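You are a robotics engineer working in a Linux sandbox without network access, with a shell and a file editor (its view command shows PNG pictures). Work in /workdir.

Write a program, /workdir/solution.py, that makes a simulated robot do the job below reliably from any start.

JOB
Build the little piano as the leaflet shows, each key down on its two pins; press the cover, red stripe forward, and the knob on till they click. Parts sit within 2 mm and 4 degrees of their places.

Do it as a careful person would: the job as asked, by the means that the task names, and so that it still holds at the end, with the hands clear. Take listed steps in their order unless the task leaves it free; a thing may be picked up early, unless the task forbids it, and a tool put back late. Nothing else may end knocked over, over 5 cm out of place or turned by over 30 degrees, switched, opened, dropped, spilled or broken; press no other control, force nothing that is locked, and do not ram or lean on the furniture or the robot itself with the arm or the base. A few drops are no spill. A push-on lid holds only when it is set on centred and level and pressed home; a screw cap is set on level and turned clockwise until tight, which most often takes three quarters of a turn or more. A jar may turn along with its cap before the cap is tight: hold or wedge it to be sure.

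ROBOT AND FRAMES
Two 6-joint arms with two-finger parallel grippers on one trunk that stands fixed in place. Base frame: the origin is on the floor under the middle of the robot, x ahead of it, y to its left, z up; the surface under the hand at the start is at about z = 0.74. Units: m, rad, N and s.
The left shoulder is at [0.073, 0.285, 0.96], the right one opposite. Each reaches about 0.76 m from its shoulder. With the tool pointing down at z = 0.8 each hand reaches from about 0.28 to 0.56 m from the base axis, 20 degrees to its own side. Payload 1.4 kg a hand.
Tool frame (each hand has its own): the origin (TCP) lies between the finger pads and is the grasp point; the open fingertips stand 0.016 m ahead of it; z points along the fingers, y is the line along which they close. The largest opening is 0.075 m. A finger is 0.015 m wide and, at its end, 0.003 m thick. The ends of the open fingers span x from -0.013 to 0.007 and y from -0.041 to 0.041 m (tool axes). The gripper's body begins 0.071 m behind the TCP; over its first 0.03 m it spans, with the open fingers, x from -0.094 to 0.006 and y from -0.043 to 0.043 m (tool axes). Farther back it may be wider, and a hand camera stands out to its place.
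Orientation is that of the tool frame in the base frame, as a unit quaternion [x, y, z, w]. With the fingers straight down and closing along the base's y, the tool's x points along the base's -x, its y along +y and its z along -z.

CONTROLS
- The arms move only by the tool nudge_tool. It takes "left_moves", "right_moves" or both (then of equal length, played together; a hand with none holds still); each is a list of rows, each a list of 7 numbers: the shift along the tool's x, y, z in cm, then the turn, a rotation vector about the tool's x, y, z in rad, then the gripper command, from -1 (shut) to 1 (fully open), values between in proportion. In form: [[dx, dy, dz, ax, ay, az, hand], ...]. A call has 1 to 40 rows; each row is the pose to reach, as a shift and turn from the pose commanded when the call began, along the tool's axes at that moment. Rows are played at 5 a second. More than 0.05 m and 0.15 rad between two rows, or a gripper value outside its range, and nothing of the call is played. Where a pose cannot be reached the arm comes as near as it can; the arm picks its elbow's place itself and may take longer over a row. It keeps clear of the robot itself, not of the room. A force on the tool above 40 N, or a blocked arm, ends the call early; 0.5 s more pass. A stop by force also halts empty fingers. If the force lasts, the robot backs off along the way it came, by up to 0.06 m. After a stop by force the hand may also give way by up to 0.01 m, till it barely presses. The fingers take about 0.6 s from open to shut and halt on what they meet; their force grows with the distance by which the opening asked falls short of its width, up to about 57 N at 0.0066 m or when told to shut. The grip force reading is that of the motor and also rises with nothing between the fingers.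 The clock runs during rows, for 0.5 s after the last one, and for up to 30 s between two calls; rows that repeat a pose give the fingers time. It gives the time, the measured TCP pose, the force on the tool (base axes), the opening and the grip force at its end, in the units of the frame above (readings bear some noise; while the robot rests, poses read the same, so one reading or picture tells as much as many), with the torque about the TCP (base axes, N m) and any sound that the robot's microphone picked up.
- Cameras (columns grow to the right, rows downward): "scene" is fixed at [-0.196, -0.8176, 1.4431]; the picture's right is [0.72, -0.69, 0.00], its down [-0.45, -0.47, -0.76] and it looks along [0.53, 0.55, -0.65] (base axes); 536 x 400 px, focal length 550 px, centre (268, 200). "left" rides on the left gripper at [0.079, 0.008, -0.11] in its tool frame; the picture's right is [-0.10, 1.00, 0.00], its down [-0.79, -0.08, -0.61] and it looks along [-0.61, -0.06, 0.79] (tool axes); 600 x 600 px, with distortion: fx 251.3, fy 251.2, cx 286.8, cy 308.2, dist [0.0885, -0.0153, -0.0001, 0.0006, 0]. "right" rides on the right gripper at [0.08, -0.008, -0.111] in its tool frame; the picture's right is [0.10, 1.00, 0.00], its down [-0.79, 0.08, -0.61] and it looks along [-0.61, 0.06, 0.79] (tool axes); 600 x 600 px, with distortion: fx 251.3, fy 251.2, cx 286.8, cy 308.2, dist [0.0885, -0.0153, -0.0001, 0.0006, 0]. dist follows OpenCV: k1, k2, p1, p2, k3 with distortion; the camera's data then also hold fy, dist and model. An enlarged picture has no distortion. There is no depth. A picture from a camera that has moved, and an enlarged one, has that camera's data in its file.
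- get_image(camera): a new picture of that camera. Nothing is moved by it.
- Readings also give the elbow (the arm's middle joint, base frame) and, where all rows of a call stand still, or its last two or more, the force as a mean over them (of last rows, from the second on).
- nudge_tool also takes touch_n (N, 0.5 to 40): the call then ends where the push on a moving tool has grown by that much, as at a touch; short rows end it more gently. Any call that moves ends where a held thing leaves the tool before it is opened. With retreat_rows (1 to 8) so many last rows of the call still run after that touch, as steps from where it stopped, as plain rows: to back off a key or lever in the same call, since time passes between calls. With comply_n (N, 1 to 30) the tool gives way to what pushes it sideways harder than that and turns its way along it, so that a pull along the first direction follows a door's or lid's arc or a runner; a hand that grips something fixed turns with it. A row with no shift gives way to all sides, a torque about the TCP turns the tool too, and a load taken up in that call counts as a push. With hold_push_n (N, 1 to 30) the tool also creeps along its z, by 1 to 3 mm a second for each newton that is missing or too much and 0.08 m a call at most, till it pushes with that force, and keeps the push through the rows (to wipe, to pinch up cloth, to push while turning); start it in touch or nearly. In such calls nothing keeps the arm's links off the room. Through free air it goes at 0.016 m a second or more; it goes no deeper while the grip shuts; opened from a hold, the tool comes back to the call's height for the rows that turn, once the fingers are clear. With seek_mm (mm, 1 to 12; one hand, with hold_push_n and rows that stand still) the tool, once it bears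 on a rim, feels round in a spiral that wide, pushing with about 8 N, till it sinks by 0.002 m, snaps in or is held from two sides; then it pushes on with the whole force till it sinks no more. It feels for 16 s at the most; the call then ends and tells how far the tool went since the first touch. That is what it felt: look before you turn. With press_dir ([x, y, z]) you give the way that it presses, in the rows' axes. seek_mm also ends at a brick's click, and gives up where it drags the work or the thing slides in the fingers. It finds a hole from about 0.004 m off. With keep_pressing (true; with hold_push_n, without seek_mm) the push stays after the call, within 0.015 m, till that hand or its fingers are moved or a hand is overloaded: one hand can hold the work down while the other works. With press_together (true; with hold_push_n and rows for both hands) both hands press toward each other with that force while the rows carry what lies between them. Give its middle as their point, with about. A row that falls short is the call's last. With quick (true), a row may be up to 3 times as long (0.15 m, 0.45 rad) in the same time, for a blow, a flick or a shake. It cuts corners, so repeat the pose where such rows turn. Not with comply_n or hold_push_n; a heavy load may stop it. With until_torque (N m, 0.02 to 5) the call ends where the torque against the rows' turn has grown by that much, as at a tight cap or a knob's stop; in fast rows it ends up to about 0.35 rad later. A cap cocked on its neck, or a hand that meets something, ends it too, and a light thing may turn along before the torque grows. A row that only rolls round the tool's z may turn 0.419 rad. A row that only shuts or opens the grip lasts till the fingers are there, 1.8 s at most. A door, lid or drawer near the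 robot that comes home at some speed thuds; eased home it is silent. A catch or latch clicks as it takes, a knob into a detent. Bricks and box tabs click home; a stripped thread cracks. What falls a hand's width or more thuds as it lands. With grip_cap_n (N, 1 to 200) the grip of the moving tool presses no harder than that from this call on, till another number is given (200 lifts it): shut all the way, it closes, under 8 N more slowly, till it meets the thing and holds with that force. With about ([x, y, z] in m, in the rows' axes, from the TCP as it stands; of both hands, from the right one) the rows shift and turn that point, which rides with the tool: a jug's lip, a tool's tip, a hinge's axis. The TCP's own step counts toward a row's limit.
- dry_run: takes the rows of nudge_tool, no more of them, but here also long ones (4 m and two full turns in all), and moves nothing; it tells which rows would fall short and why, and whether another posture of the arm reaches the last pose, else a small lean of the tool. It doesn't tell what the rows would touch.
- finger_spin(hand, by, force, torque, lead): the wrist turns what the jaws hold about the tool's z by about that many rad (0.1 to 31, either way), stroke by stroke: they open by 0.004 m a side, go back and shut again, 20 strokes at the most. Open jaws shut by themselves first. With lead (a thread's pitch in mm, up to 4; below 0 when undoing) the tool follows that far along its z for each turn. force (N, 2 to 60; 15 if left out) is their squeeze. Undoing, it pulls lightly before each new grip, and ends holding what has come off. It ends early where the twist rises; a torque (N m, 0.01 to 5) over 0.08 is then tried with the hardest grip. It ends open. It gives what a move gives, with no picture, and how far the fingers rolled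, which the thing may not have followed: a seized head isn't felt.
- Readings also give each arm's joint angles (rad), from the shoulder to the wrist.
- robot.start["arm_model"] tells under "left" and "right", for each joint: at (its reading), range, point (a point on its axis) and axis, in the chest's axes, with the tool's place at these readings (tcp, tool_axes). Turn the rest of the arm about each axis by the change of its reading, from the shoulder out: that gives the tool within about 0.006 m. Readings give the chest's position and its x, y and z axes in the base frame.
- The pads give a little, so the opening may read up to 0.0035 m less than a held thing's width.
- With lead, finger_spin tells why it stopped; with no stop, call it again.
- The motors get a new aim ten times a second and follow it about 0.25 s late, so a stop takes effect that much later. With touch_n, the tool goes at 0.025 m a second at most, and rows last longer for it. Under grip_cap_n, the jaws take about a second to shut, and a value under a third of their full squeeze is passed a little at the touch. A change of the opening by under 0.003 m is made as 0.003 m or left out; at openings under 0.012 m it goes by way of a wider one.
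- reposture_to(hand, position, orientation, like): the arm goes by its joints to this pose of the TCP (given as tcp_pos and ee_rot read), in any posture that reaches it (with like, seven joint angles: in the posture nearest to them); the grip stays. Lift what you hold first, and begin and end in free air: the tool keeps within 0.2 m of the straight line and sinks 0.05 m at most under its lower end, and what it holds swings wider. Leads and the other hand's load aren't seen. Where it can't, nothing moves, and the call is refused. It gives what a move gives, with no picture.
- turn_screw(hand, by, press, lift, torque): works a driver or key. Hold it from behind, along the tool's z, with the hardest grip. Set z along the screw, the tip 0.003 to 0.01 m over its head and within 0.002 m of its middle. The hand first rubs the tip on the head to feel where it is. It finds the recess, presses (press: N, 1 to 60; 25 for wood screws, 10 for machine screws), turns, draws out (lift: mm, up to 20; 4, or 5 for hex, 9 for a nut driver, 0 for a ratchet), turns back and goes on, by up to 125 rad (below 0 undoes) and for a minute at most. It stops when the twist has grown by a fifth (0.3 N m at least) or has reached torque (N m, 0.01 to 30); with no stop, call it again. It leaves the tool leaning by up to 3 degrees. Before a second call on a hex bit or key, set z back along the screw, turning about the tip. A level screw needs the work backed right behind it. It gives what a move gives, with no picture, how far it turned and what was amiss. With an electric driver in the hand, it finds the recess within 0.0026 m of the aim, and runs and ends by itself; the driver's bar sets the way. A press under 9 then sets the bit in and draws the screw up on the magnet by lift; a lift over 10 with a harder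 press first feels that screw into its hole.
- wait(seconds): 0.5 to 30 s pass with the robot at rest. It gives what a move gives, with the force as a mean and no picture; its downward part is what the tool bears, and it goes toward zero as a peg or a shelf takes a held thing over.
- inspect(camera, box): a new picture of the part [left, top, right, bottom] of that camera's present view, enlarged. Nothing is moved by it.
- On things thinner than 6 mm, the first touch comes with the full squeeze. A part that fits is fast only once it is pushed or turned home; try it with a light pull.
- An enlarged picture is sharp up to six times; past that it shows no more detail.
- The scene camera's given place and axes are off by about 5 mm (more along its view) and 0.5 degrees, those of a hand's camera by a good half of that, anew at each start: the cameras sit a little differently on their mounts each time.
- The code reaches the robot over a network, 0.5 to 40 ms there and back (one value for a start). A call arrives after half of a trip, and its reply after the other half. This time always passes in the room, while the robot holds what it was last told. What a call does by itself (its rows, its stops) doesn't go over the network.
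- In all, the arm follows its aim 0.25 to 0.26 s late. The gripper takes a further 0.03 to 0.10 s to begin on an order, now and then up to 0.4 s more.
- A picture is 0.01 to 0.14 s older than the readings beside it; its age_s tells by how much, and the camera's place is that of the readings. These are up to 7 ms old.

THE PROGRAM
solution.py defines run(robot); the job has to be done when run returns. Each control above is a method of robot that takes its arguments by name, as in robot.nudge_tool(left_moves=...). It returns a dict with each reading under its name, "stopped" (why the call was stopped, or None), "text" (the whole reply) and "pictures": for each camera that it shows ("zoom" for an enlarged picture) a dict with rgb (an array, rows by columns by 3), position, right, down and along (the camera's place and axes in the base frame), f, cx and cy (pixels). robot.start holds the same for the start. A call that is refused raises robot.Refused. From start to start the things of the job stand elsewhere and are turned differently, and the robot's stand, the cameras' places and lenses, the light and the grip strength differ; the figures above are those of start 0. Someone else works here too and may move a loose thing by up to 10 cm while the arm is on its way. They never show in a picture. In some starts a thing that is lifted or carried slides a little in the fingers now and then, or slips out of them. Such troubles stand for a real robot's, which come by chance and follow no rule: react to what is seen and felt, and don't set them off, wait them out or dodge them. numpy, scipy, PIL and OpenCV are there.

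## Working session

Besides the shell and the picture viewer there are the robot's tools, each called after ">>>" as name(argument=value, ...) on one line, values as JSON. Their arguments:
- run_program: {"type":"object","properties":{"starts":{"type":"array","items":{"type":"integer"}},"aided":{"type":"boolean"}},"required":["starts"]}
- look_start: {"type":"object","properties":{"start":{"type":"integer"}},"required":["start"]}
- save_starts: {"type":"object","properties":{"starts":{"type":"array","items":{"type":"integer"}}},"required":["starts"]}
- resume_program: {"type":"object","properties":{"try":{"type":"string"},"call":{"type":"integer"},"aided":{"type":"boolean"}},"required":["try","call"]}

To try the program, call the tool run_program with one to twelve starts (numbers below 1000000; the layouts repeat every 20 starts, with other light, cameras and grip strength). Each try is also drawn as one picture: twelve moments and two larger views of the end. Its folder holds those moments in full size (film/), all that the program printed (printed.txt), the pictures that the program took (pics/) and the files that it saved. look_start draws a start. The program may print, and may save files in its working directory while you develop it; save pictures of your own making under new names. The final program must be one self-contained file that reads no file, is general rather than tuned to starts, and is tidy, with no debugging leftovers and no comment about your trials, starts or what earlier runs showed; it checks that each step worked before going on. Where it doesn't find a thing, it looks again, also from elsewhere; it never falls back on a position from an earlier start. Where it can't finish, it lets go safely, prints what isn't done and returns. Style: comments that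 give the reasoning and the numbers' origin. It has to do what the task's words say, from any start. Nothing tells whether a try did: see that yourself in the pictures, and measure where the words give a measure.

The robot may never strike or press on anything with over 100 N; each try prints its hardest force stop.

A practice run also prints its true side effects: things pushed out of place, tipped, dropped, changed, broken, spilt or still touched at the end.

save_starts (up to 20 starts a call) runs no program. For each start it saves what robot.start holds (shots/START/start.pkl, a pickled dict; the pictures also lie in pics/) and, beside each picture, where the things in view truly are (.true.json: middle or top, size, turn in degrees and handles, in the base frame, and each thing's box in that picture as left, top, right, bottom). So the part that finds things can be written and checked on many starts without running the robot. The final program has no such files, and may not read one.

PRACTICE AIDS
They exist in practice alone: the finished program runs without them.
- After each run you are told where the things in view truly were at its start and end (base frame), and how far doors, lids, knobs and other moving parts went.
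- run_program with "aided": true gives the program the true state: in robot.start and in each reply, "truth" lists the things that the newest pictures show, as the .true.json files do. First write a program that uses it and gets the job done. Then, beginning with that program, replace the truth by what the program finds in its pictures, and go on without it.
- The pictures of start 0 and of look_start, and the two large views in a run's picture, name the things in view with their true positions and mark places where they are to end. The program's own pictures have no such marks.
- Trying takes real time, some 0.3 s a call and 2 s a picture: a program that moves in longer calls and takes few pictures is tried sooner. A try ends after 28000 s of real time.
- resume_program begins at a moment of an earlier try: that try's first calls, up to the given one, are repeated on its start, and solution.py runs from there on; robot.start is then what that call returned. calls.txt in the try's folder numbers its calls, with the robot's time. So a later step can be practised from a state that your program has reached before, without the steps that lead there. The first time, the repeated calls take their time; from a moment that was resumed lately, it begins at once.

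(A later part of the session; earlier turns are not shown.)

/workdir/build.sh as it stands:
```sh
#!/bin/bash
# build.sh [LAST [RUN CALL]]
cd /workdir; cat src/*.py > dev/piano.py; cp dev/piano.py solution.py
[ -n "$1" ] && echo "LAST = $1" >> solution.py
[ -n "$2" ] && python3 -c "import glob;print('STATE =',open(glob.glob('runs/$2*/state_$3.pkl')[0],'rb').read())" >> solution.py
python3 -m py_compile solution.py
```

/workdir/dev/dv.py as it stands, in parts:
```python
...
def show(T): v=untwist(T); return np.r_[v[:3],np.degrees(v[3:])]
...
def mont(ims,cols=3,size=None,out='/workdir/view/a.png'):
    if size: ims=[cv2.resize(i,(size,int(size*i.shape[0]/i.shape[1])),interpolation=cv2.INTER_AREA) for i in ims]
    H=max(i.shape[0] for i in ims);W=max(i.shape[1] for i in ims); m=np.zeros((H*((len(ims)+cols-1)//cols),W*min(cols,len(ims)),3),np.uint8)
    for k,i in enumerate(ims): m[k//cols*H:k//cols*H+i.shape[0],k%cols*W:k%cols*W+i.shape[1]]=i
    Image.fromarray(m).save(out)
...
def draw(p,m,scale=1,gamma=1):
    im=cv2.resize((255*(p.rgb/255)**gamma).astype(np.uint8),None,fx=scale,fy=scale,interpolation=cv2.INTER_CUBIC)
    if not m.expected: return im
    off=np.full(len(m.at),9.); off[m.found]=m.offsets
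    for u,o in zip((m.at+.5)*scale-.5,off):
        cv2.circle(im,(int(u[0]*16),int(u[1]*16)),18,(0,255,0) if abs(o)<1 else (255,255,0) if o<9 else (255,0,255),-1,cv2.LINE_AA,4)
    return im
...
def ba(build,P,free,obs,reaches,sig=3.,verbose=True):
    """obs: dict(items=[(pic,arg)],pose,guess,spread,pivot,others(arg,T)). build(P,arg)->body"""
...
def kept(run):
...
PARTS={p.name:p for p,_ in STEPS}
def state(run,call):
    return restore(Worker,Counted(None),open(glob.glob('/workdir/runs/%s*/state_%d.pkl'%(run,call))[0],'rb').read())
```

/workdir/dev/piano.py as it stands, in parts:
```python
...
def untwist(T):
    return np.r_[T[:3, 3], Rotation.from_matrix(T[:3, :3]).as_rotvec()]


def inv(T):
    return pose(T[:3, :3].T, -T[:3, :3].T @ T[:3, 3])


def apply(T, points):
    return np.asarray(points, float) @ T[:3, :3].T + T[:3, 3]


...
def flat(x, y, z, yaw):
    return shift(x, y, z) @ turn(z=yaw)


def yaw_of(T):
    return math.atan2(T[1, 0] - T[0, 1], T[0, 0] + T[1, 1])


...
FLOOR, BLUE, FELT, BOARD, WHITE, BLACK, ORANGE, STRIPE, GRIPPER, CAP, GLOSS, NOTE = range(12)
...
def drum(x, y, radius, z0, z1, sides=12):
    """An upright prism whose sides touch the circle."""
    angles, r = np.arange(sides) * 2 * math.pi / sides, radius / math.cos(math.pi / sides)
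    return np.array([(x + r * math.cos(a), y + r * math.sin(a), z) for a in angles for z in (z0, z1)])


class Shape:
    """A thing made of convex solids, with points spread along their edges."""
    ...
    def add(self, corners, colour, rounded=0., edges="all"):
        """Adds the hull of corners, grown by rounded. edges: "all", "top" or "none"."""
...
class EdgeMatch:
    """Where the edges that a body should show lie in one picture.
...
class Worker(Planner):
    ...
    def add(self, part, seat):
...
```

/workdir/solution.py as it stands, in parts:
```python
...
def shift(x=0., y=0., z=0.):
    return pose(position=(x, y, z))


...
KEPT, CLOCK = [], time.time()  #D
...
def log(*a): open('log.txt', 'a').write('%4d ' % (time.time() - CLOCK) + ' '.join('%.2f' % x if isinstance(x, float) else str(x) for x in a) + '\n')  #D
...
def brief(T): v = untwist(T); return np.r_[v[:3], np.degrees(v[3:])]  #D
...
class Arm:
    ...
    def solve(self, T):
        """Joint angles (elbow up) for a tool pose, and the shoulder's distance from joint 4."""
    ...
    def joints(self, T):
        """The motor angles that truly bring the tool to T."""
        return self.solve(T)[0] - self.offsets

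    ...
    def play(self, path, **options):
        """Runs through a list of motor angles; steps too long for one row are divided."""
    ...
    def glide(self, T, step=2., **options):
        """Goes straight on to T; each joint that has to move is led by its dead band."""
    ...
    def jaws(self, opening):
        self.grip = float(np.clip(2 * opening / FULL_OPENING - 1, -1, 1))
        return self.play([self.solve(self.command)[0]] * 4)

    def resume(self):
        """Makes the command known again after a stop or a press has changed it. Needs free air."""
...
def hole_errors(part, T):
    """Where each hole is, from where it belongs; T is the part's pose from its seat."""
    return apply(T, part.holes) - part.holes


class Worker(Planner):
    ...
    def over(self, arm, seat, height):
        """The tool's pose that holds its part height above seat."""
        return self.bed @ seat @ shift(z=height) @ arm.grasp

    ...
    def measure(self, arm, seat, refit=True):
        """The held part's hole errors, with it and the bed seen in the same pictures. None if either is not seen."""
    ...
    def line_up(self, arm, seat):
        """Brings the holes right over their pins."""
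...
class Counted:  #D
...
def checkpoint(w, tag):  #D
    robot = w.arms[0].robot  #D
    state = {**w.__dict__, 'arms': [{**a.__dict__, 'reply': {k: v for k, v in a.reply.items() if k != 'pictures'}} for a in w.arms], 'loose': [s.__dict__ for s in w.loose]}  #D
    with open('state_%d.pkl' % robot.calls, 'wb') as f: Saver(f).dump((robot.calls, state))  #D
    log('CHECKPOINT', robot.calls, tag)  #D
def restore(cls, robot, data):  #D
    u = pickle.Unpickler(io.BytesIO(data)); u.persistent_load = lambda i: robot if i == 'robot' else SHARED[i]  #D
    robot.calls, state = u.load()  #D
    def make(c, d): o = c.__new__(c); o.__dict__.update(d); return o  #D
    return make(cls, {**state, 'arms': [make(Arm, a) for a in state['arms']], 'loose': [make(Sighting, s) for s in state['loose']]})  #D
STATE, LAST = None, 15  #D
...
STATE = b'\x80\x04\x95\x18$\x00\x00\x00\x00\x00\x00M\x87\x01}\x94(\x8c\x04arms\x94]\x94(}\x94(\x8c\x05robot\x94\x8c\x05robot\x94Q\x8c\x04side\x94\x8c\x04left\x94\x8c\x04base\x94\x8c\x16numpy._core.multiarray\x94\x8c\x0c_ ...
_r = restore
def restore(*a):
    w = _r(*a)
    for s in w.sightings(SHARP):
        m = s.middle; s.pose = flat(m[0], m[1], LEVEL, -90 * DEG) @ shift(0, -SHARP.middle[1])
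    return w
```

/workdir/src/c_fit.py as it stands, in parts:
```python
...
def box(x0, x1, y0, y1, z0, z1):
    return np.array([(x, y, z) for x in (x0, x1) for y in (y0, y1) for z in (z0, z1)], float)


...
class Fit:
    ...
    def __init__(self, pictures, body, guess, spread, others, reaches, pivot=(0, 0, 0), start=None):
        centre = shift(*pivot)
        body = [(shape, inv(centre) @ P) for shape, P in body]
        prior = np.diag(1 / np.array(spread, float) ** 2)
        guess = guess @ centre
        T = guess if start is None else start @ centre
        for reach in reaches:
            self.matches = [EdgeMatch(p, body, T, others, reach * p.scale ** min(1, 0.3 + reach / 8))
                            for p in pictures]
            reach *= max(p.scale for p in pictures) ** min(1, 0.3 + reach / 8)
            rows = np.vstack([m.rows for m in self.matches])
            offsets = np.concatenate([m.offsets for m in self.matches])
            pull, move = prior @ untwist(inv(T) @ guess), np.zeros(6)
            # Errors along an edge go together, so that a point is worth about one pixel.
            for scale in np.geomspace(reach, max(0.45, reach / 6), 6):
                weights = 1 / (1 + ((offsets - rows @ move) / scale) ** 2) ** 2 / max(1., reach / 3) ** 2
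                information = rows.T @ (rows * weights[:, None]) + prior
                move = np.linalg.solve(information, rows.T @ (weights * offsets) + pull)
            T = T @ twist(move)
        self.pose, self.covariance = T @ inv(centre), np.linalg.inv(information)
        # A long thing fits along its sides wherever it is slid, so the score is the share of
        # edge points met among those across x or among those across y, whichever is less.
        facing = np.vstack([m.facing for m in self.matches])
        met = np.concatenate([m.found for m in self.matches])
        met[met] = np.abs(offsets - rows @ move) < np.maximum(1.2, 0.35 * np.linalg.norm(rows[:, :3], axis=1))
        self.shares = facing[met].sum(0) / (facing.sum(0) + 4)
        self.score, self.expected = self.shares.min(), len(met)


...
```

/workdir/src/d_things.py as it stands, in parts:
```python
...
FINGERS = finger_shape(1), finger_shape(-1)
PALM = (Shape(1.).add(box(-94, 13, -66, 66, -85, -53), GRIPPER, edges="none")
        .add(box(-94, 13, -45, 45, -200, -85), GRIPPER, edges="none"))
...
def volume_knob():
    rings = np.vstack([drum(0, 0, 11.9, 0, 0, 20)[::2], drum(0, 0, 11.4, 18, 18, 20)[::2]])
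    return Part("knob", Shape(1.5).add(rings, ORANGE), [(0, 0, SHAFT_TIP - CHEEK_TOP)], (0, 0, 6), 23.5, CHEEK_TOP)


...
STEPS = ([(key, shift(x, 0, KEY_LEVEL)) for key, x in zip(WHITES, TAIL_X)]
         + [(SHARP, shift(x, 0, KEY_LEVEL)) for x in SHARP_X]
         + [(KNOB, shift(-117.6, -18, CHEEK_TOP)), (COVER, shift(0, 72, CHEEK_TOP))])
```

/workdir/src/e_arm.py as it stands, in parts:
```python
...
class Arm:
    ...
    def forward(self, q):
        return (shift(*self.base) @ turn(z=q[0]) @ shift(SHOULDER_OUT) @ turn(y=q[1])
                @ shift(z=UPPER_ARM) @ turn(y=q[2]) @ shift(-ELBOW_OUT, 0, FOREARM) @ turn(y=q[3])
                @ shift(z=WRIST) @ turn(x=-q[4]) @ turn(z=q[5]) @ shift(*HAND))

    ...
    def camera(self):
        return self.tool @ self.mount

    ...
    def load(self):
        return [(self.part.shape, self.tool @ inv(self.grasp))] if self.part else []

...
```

View /workdir/view/a.png

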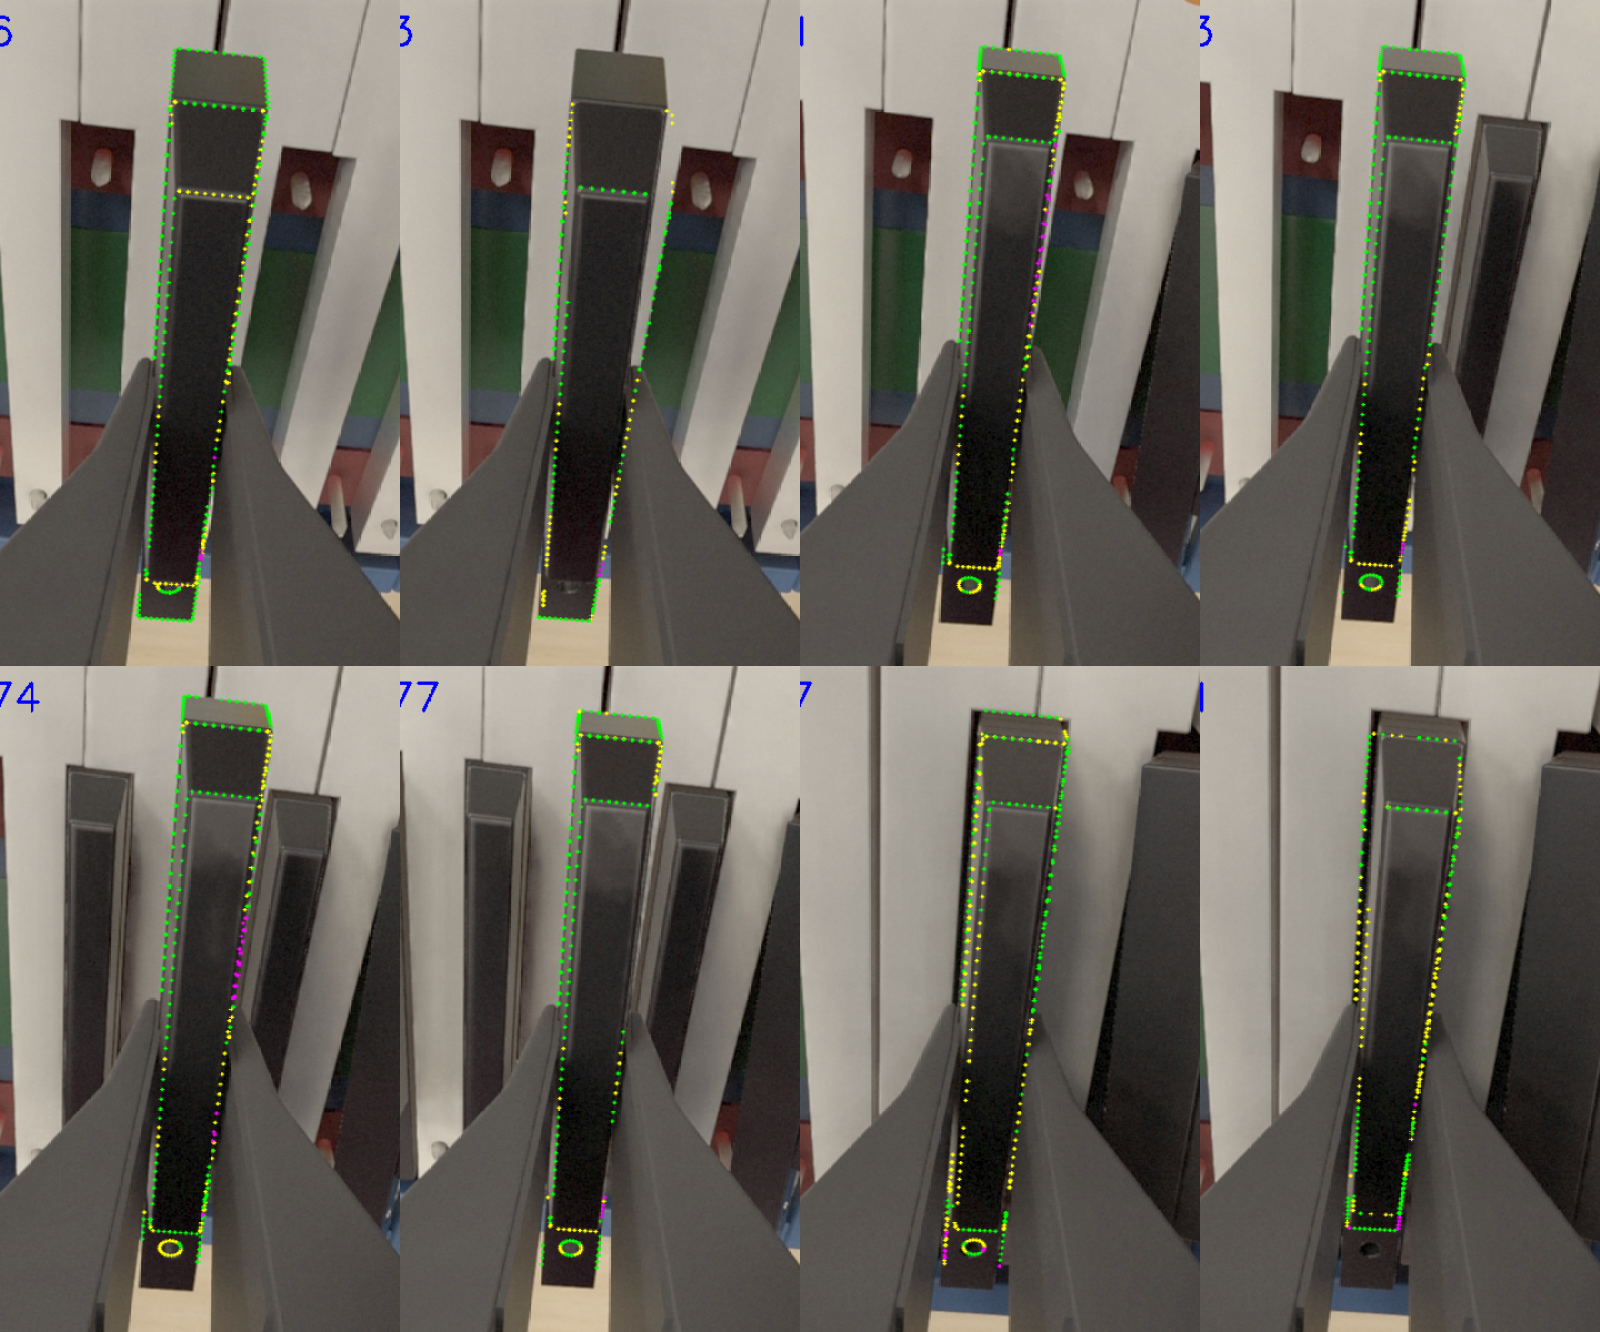

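```bash
cd /workdir/dev; cat > t27.py <<'E'
from dv import *
ims=[]
for k in kept(sys.argv[1]):
    if k[0] in('held','examine') and k[3]==sys.argv[2]:
        tag,v,P,name,guess,T,sc=k; p=P[-1]; print(tag,show(T),sc)
        ims.append(draw(p,EdgeMatch(p,PARTS[name].body,inv(v.camera)@T,v.hand,5),gamma=.7))
    if k[0]=='bed': b=k[5]
print(show(b))
mont([ims[int(i)] for i in sys.argv[3:]],3,560)
E
python3 t27.py 024 knob 0 1 7; python3 -c "
from dv import *
for k in kept('020'):
    if k[0]=='examine' and k[3]!='sharp': print(k[3],apply(k[5],PARTS[k[3]].middle*[1,1,0]))
"
```

```text
examine [414.21 418.55 734.91   0.63   0.29   0.  ] [np.float64(0.853260599192691), 1.0]
examine [413.12 418.75 736.81   0.52   0.44   0.  ] [np.float64(0.7417291045092834), 1.0]
held [345.33 105.89 817.57  -0.09   1.47 -89.48] 0.6272616630065281
held [345.3  105.88 817.71   0.33   1.18 -89.49] 0.6595810756653886
held [346.35 105.29 791.92  -0.17   0.36 -88.45] 0.6711755567904162
held [346.33 105.3  791.98  -0.02   0.26 -88.45] 0.6931065467003252
held [346.03 104.26 792.32  -0.27   0.51 -89.03] 0.6934768175071736
held [346.03 104.26 792.35  -0.16   0.43 -89.03] 0.7073847286793242
[365.84 -13.14 741.73  -0.3    0.34 -88.93]
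knob [412.74 421.28 731.12]
knob [410.54 421.73 732.73]
C [331.69 292.42 742.81]
C [332.47 292.62 742.01]
D [540.32 293.02 743.99]
D [540.4  291.38 743.34]
E [279.89 293.22 742.86]
E [280.49 292.88 742.04]
F [436.81 293.94 742.8 ]
F [436.93 292.34 741.94]
```

View /workdir/view/a.png

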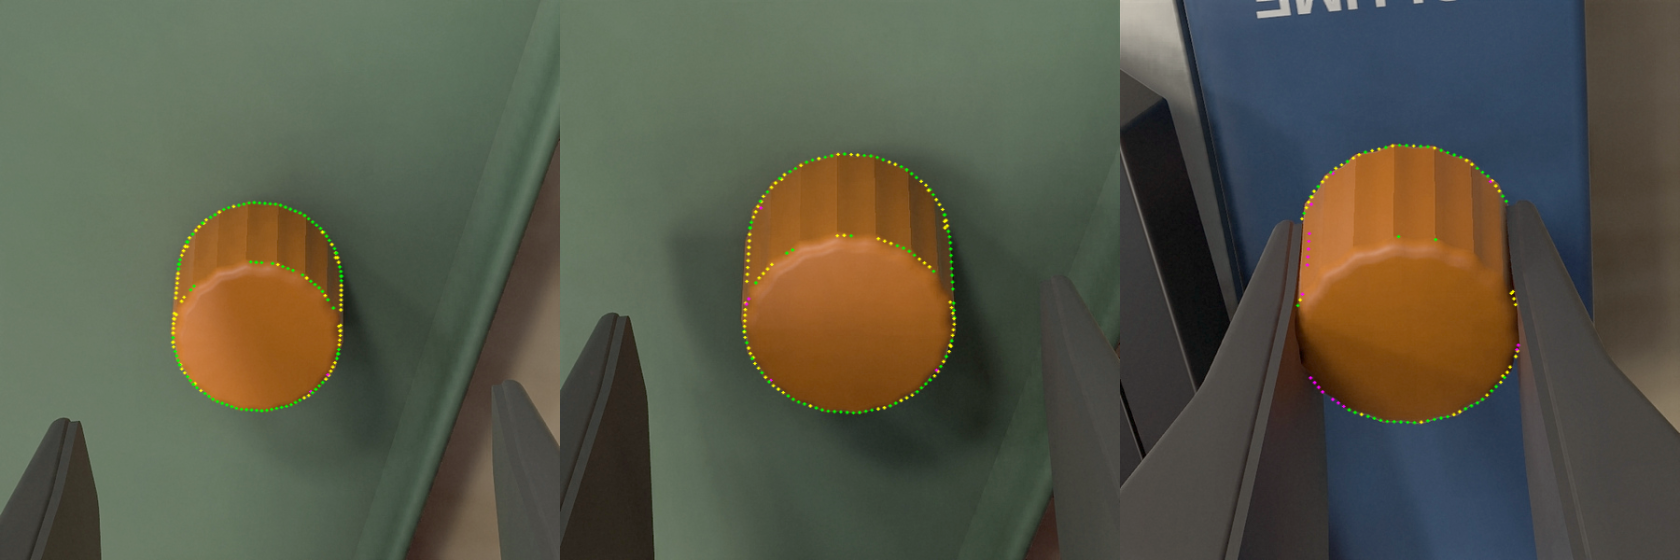

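```bash
cd /workdir/dev; grep -h -o '"name": "\(volume knob\|key cover\)"[^}]*' ../shots/3/pics/000_scene.true.json | cut -c1-200; python3 -c "
import json
for t in json.load(open('/workdir/shots/3/pics/000_scene.true.json'))['things']:
    if 'knob' in t['name'] or 'cover' in t['name']: print(t)"; cat > t28.py <<'E'
from dv import *
def build(P,arg):
    rings = np.vstack([drum(0, 0, P['r0'], 0, 0, 20)[::2], drum(0, 0, P['r1'], P['h'], P['h'], 20)[::2]])
    return [(Shape(1.).add(rings, ORANGE),np.eye(4))]
obs=[]
K=[k for k in kept('024') if k[0] in('held','examine') and k[3]=='knob']
for k,z in ((K[0],742.8),(K[1],742.2),(K[7],796.7)):
    tag,v,P,name,guess,T,sc=k
    c=v.camera[:3,3]; p=c+(T[:3,3]-c)*(z-c[2])/(T[2,3]-c[2]); g=inv(v.camera)@flat(*p,yaw_of(T))
    obs.append(dict(items=[(P[-1],0)],pose=g,guess=g,spread=[5,5,.4,.005,.005,1e-4],others=lambda a,T,v=v:v.hand))
P=ba(build,dict(r0=11.4,r1=10.9,h=17.4),['r0','r1','h'],obs,(12,8,5,4,4,4),sig=1)
for o in obs: print(show(inv(o['guess'])@o['pose']))
E
python3 t28.py; cat > t29.py <<'E'
from dv import *
w=state('024',623); A={a.side:a for a in w.arms}; X=[];Y=[]
for tag,*k in pickle.load(open(glob.glob('/workdir/runs/024*/kept.pkl')[0],'rb')):
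    if tag!='tau': continue
    side,q,c,_,F,M=k; a=A[side]; T=a.forward(q)
    J=np.array([np.r_[(a.forward(q+1e-5*e)-T)[:3,3]/1000,untwist(a.forward(q+1e-5*e)@inv(T))[3:]]/1e-5 for e in np.eye(6)])
    X.append(c-q); Y.append(J@np.r_[F,M])
X,Y=np.array(X),np.array(Y)
for j in range(6): p=np.polyfit(X[:,j],Y[:,j],1); print(j,p,np.corrcoef(X[:,j],Y[:,j])[0,1].round(2),(X[:,j].std()*1e3).round(1))
E
python3 t29.py
```

```text
"name": "key cover", "centre": [0.577, -0.236, 0.754], "size": [0.217, 0.04, 0.02], "yaw": -87.0, "tilt": 0, "foot_top_z": [0.744, 0.764], "box": [246, 91, 304, 144]
"name": "volume knob", "centre": [0.582, 0.44, 0.753], "size": [0.024, 0.024, 0.018], "yaw": -39.0, "tilt": 0, "foot_top_z": [0.744, 0.762], "box": [68, 272, 81, 285]
{'name': 'key cover', 'centre': [0.577, -0.236, 0.754], 'size': [0.217, 0.04, 0.02], 'yaw': -87.0, 'tilt': 0, 'foot_top_z': [0.744, 0.764], 'box': [246, 91, 304, 144]}
{'name': 'volume knob', 'centre': [0.582, 0.44, 0.753], 'size': [0.024, 0.024, 0.018], 'yaw': -39.0, 'tilt': 0, 'foot_top_z': [0.744, 0.762], 'box': [68, 272, 81, 285]}
12 n 620 med 1.148 score 0.42
8 n 592 med 1.07 score 0.44
5 n 585 med 1.035 score 0.44
4 n 569 med 0.982 score 0.45
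4 n 573 med 0.986 score 0.45
4 n 572 med 0.989 score 0.45
r0=11.76(0.05), r1=11.00(0.04), h=16.87(0.13)
[ 0.49  0.   -0.3   0.03 -0.03 -0.  ]
[ 0.35 -0.15  0.09  0.02 -0.02 -0.  ]
[-0.08  0.23  0.32 -0.06 -0.02  0.  ]
0 [-28.08  -0.02] -0.46 3.7
1 [-25.03  -0.28] -0.62 24.3
2 [-28.72  -0.1 ] -0.71 15.3
3 [-1.57  0.01] -0.09 15.9
4 [-3.5   0.02] -0.26 7.2
5 [-2.78 -0.01] -0.52 7.3
```

```bash
cd /workdir; cat > dev/ed.py <<'E'
def sub(f,a,b,n=1):
    f='/workdir/src/'+f; s=open(f).read(); assert a in s,(f,a); open(f,'w').write(s.replace(a,b,n))
def between(f,a,b,new):
    f='/workdir/src/'+f; s=open(f).read(); i=s.index(a); j=s.index(b,i) if b else len(s); open(f,'w').write(s[:i]+new+s[j:])
E
cd dev; python3 - <<'E'
from ed import *
sub('d_things.py',"drum(0, 0, 11.9, 0, 0, 20)[::2], drum(0, 0, 11.4, 18, 18, 20)[::2]","drum(0, 0, 11.75, 0, 0, 20)[::2], drum(0, 0, 11., 16.9, 16.9, 20)[::2]")
sub('d_things.py',"(0, 0, 6), 23.5,","(0, 0, 6), 22.5,")
sub('d_things.py',"box(-94, 13, -66, 66, -85, -53)","box(-94, 7, -66, 66, -85, -59)")
sub('c_fit.py',"        self.score, self.expected = self.shares.min(), len(met)\n","        self.score, self.support = self.shares.min(), (facing[met].sum(0) * self.shares)\n")
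E
cd ..; cat > dev/x1.py <<'E'

def run(robot):
    robot = Counted(robot); w = restore(Worker, robot, STATE)
    try:
        arm = w.arms[0]; seat = STEPS[13][1]
        arm.grasp = shift(0, 3, -4.6) @ arm.grasp
        w.measure(arm, seat); w.line_up(arm, seat)
        def rep(tag):
            log(tag, hole_errors(arm.part, inv(w.bed @ seat) @ arm.tool @ inv(arm.grasp)), brief(inv(w.bed @ seat) @ arm.tool @ inv(arm.grasp))[3:], arm.reply['left_wrist_force'], arm.reply['left_moment'], (arm.solve(arm.command)[0] - arm.q) * 1e3, arm.reply['text'][:160].replace('\n', '|'))
        arm.glide(w.over(arm, seat, 0)); rep('glide')
        w.measure(arm, seat)
        checkpoint(w, 'touch')
        r = arm.play([arm.solve(arm.command)[0]] * 20, hold_push_n=25.); rep('push'); print({k: v for k, v in r.items() if 'right' not in k and k != 'truth'})
        w.measure(arm, seat)
        arm.jaws(35); arm.play([arm.joints(shift(z=30) @ arm.tool)]); rep('up'); 
        arm.resume(); rep('resume')
        arm.play([arm.solve(arm.command)[0]]); rep('still')
    finally:
        pickle.dump(KEPT, open('kept.pkl', 'wb'))
E
./build.sh 15 024 623; cat dev/x1.py >> solution.py
```

```text
(no output)
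```

>>> resume_program(try="024_start8", call=623)

```text
start 8: the program ran to its end; ended at 897 s after 15 calls; force stops 0; side effects: none; picture: runs/025_start8/film.png
truly, at the start (base frame, m): key bed middle [0.405, 0.003, 0.765], turned -17.0 degrees; c note key middle [0.32, 0.288, 0.752], turned -1.0 degrees; sharp key middle [0.417, -0.207, 0.758], turned -87.0 degrees; d note key middle [0.528, 0.288, 0.752], turned 1.0 degrees; sharp key middle [0.418, -0.253, 0.758], turned -90.0 degrees; e note key middle [0.268, 0.288, 0.752], turned 1.0 degrees; f note key middle [0.424, 0.288, 0.752], turned 2.0 degrees; sharp key middle [0.418, -0.299, 0.758], turned -89.0 degrees; g note key middle [0.372, 0.288, 0.752], turned 0.0 degrees; sharp key middle [0.419, -0.345, 0.758], turned -91.0 degrees; a note key middle [0.476, 0.288, 0.752], turned -1.0 degrees; sharp key middle [0.419, -0.391, 0.758], turned -88.0 degrees; b note key middle [0.27, -0.281, 0.752], turned 180.0 degrees; top c note key middle [0.322, -0.28, 0.752], turned -178.0 degrees; key cover middle [0.531, -0.298, 0.754], turned -89.0 degrees; volume knob middle [0.398, 0.413, 0.753], turned -90.0 degrees
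truly, at the end (base frame, m): key bed middle [0.356, 0.0, 0.765], turned -89.0 degrees; c note key middle [0.348, 0.066, 0.767], turned -89.0 degrees; sharp key middle [0.375, -0.039, 0.773], turned -89.0 degrees; d note key middle [0.349, 0.042, 0.767], turned -89.0 degrees; sharp key middle [0.374, 0.066, 0.784], turned -91.0 degrees; e note key middle [0.349, 0.019, 0.767], turned -89.0 degrees; f note key middle [0.35, -0.005, 0.767], turned -89.0 degrees; sharp key middle [0.376, -0.066, 0.773], turned -89.0 degrees; g note key middle [0.35, -0.028, 0.767], turned -89.0 degrees; sharp key middle [0.374, -0.013, 0.773], turned -89.0 degrees; a note key middle [0.351, -0.051, 0.767], turned -89.0 degrees; sharp key middle [0.374, 0.029, 0.773], turned -89.0 degrees; b note key middle [0.351, -0.075, 0.767], turned -89.0 degrees; top c note key middle [0.352, -0.099, 0.767], turned -89.0 degrees; key cover middle [0.531, -0.298, 0.754], turned -89.0 degrees; volume knob middle [0.336, 0.101, 0.788], turned -108.0 degrees
{'stopped': None, 'text': "t: 891.5\nleft_tcp_pos: [0.3371, 0.105, 0.7943]\nleft_ee_rot: [-0.033, 0.999, 0.0, -0.037]\nleft_wrist_force: [1.3, 1.9, 25.5]\nleft_mean force: [1.16, 1.85, 20.98]\nleft_moment: [0.06, -0.01, 0.14]\nleft_grip_width: 0.0211\nleft_grip_force: 56.9\nleft_joint angles: [0.522, 0.646, 0.0, 1.754, 0.805, 1.532, 0.588]\nleft_elbow: [0.2149, 0.2112, 1.171]\nright_tcp_pos: [0.2535, -0.4258, 0.9796]\nright_ee_rot: [-0.014, 1.0, 0.021, -0.013]\nright_wrist_force: [0.9, 0.0, -0.4]\nright_mean force: [0.85, -0.45, 0.29]\nright_moment: [-0.02, 0.0, -0.03]\nright_grip_width: 0.0192\nright_grip_force: 0.0\nright_joint angles: [-0.497, 0.024, 0.0, 1.808, 1.353, 1.546, -0.525]\nright_elbow: [0.0832, -0.3128, 1.224]\nleft joints allow a turn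 about the tool's z of: [2.793, -1.396]\nchest position: [-0.0003, 0.0001, 0.96]\nchest axes: [[1.0, 0.0, 0.0003], [0.0, 1.0, 0.0], [-0.0003, 0.0, 1.0]]\nheard: snap", 't': 891.5, 'left_tcp_pos': [0.3371, 0.105, 0.7943], 'left_ee_rot': [-0.033, 0.999, 0.0, -0.037], 'left_wrist_force': [1.3, 1.9, 25.5], 'left_mean force': [1.16, 1.85, 20.98], 'left_moment': [0.06, -0.01, 0.14], 'left_grip_width': 0.0211, 'left_grip_force': 56.9, 'left_joint angles': [0.522, 0.646, 0.0, 1.754, 0.805, 1.532, 0.588], 'left_elbow': [0.2149, 0.2112, 1.171], "left joints allow a turn about the tool's z of": [2.793, -1.396], 'chest position': [-0.0003, 0.0001, 0.96], 'chest axes': [[1.0, 0.0, 0.0003], [0.0, 1.0, 0.0], [-0.0003, 0.0, 1.0]], 'heard': 'snap', 'pictures': {}}
```

```bash
cd /workdir; cat runs/025*/log.txt | grep -v "land\|   bed \[[6-9]" | cut -c1-330
```

```text
 213    held [66.7 93.4] [-0.4  0.4  0.2 -0.  -0.3 -0. ]
 214    held [69.8 93.8] [-0.4  0.5  0.2 -0.  -0.2  0. ]
 214   holes [-0.6 -2.5 20.2]
 218    held [63.3 93.5] [ 0.  -0.   0.1 -0.  -0.3 -0. ]
 220    held [65.6 93.4] [ 0.  -0.  -0.  -0.  -0.2  0. ]
 220   holes [ 0.6 -0.1 14.7]
 223 glide [[-0.   1.1  1.2]] [ 0.3 -0.1 -0.4] [0.7, 0.6, 3.0] [-0.01, 0.01, -0.01] [-6.8 24.8  9.5 -8.8  9.2  9.8] t: 885.4|left_tcp_pos: [0.3367, 0.1053, 0.7969]|left_ee_rot: [-0.035, 0.999, 0.001, -0.038]|left_wrist_force: [0.7, 0.6, 3.0]|left_moment: [-0.01, 0.01, -0.01]|
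 225    held [63.1 93.3] [ 0.  -0.1  0.1 -0.3 -0.   0. ]
 226    held [66.1 93.1] [ 0.  -0.1  0.1 -0.4 -0.1  0. ]
 226   holes [0.1 0.6 1.7]
 226 CHECKPOINT 631 touch
 234 push [[ 0.4  1.1 -0.9]] [ 0.3 -0.2 -0.6] [1.3, 1.9, 25.5] [0.06, -0.01, 0.14] [-6.4 19.8  6.5  1.9  9.7  6.1] t: 891.5|left_tcp_pos: [0.3371, 0.105, 0.7943]|left_ee_rot: [-0.033, 0.999, 0.0, -0.037]|left_wrist_force: [1.3, 1.9, 25.5]|left_mean force: [1.16, 1.85, 20.98]
 236    held [66.  94.8] [ 0.   0.1  0.   0.4  0.  -0. ]
 237    held [72.  94.6] [ 0.   0.1  0.   0.4 -0.   0. ]
 237   holes [0.3 0.8 0.5]
 242 up [[-1.5  1.6  1.1]] [ 1.  -0.2 -0.8] [1.9, 0.7, 8.2] [-0.15, -0.09, -0.03] [ -1.8 -53.5 -39.9  95.4   3.4   0.1] t: 895.3|left_tcp_pos: [0.3377, 0.1068, 0.7948]|left_ee_rot: [-0.03, 0.999, -0.001, -0.035]|left_wrist_force: [1.9, 0.7, 8.2]|left_moment: [-0.15, -0.09, -0.03]
 244 resume [[-1.5  1.4  1.4]] [ 1.  -0.1 -0.8] [-0.4, 1.1, 2.3] [-0.09, -0.05, 0.01] [ 1.   0.4  0.7 -2.1 -1.6  1. ] t: 896.1|left_tcp_pos: [0.3375, 0.1068, 0.7951]|left_ee_rot: [-0.03, 0.999, 0.0, -0.035]|left_wrist_force: [-0.4, 1.1, 2.3]|left_moment: [-0.09, -0.05, 0.01]|le
 245 still [[-1.6  1.3  1.4]] [ 0.9 -0.1 -0.8] [-0.2, 0.1, 0.9] [-0.03, -0.01, -0.02] [ 0.3 -1.   2.6 -4.3 -0.6  0.3] t: 896.8|left_tcp_pos: [0.3375, 0.1069, 0.7951]|left_ee_rot: [-0.03, 0.999, 0.0, -0.036]|left_wrist_force: [-0.2, 0.1, 0.9]|left_mean force: [-0.12, 0.49, 1.18]
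```

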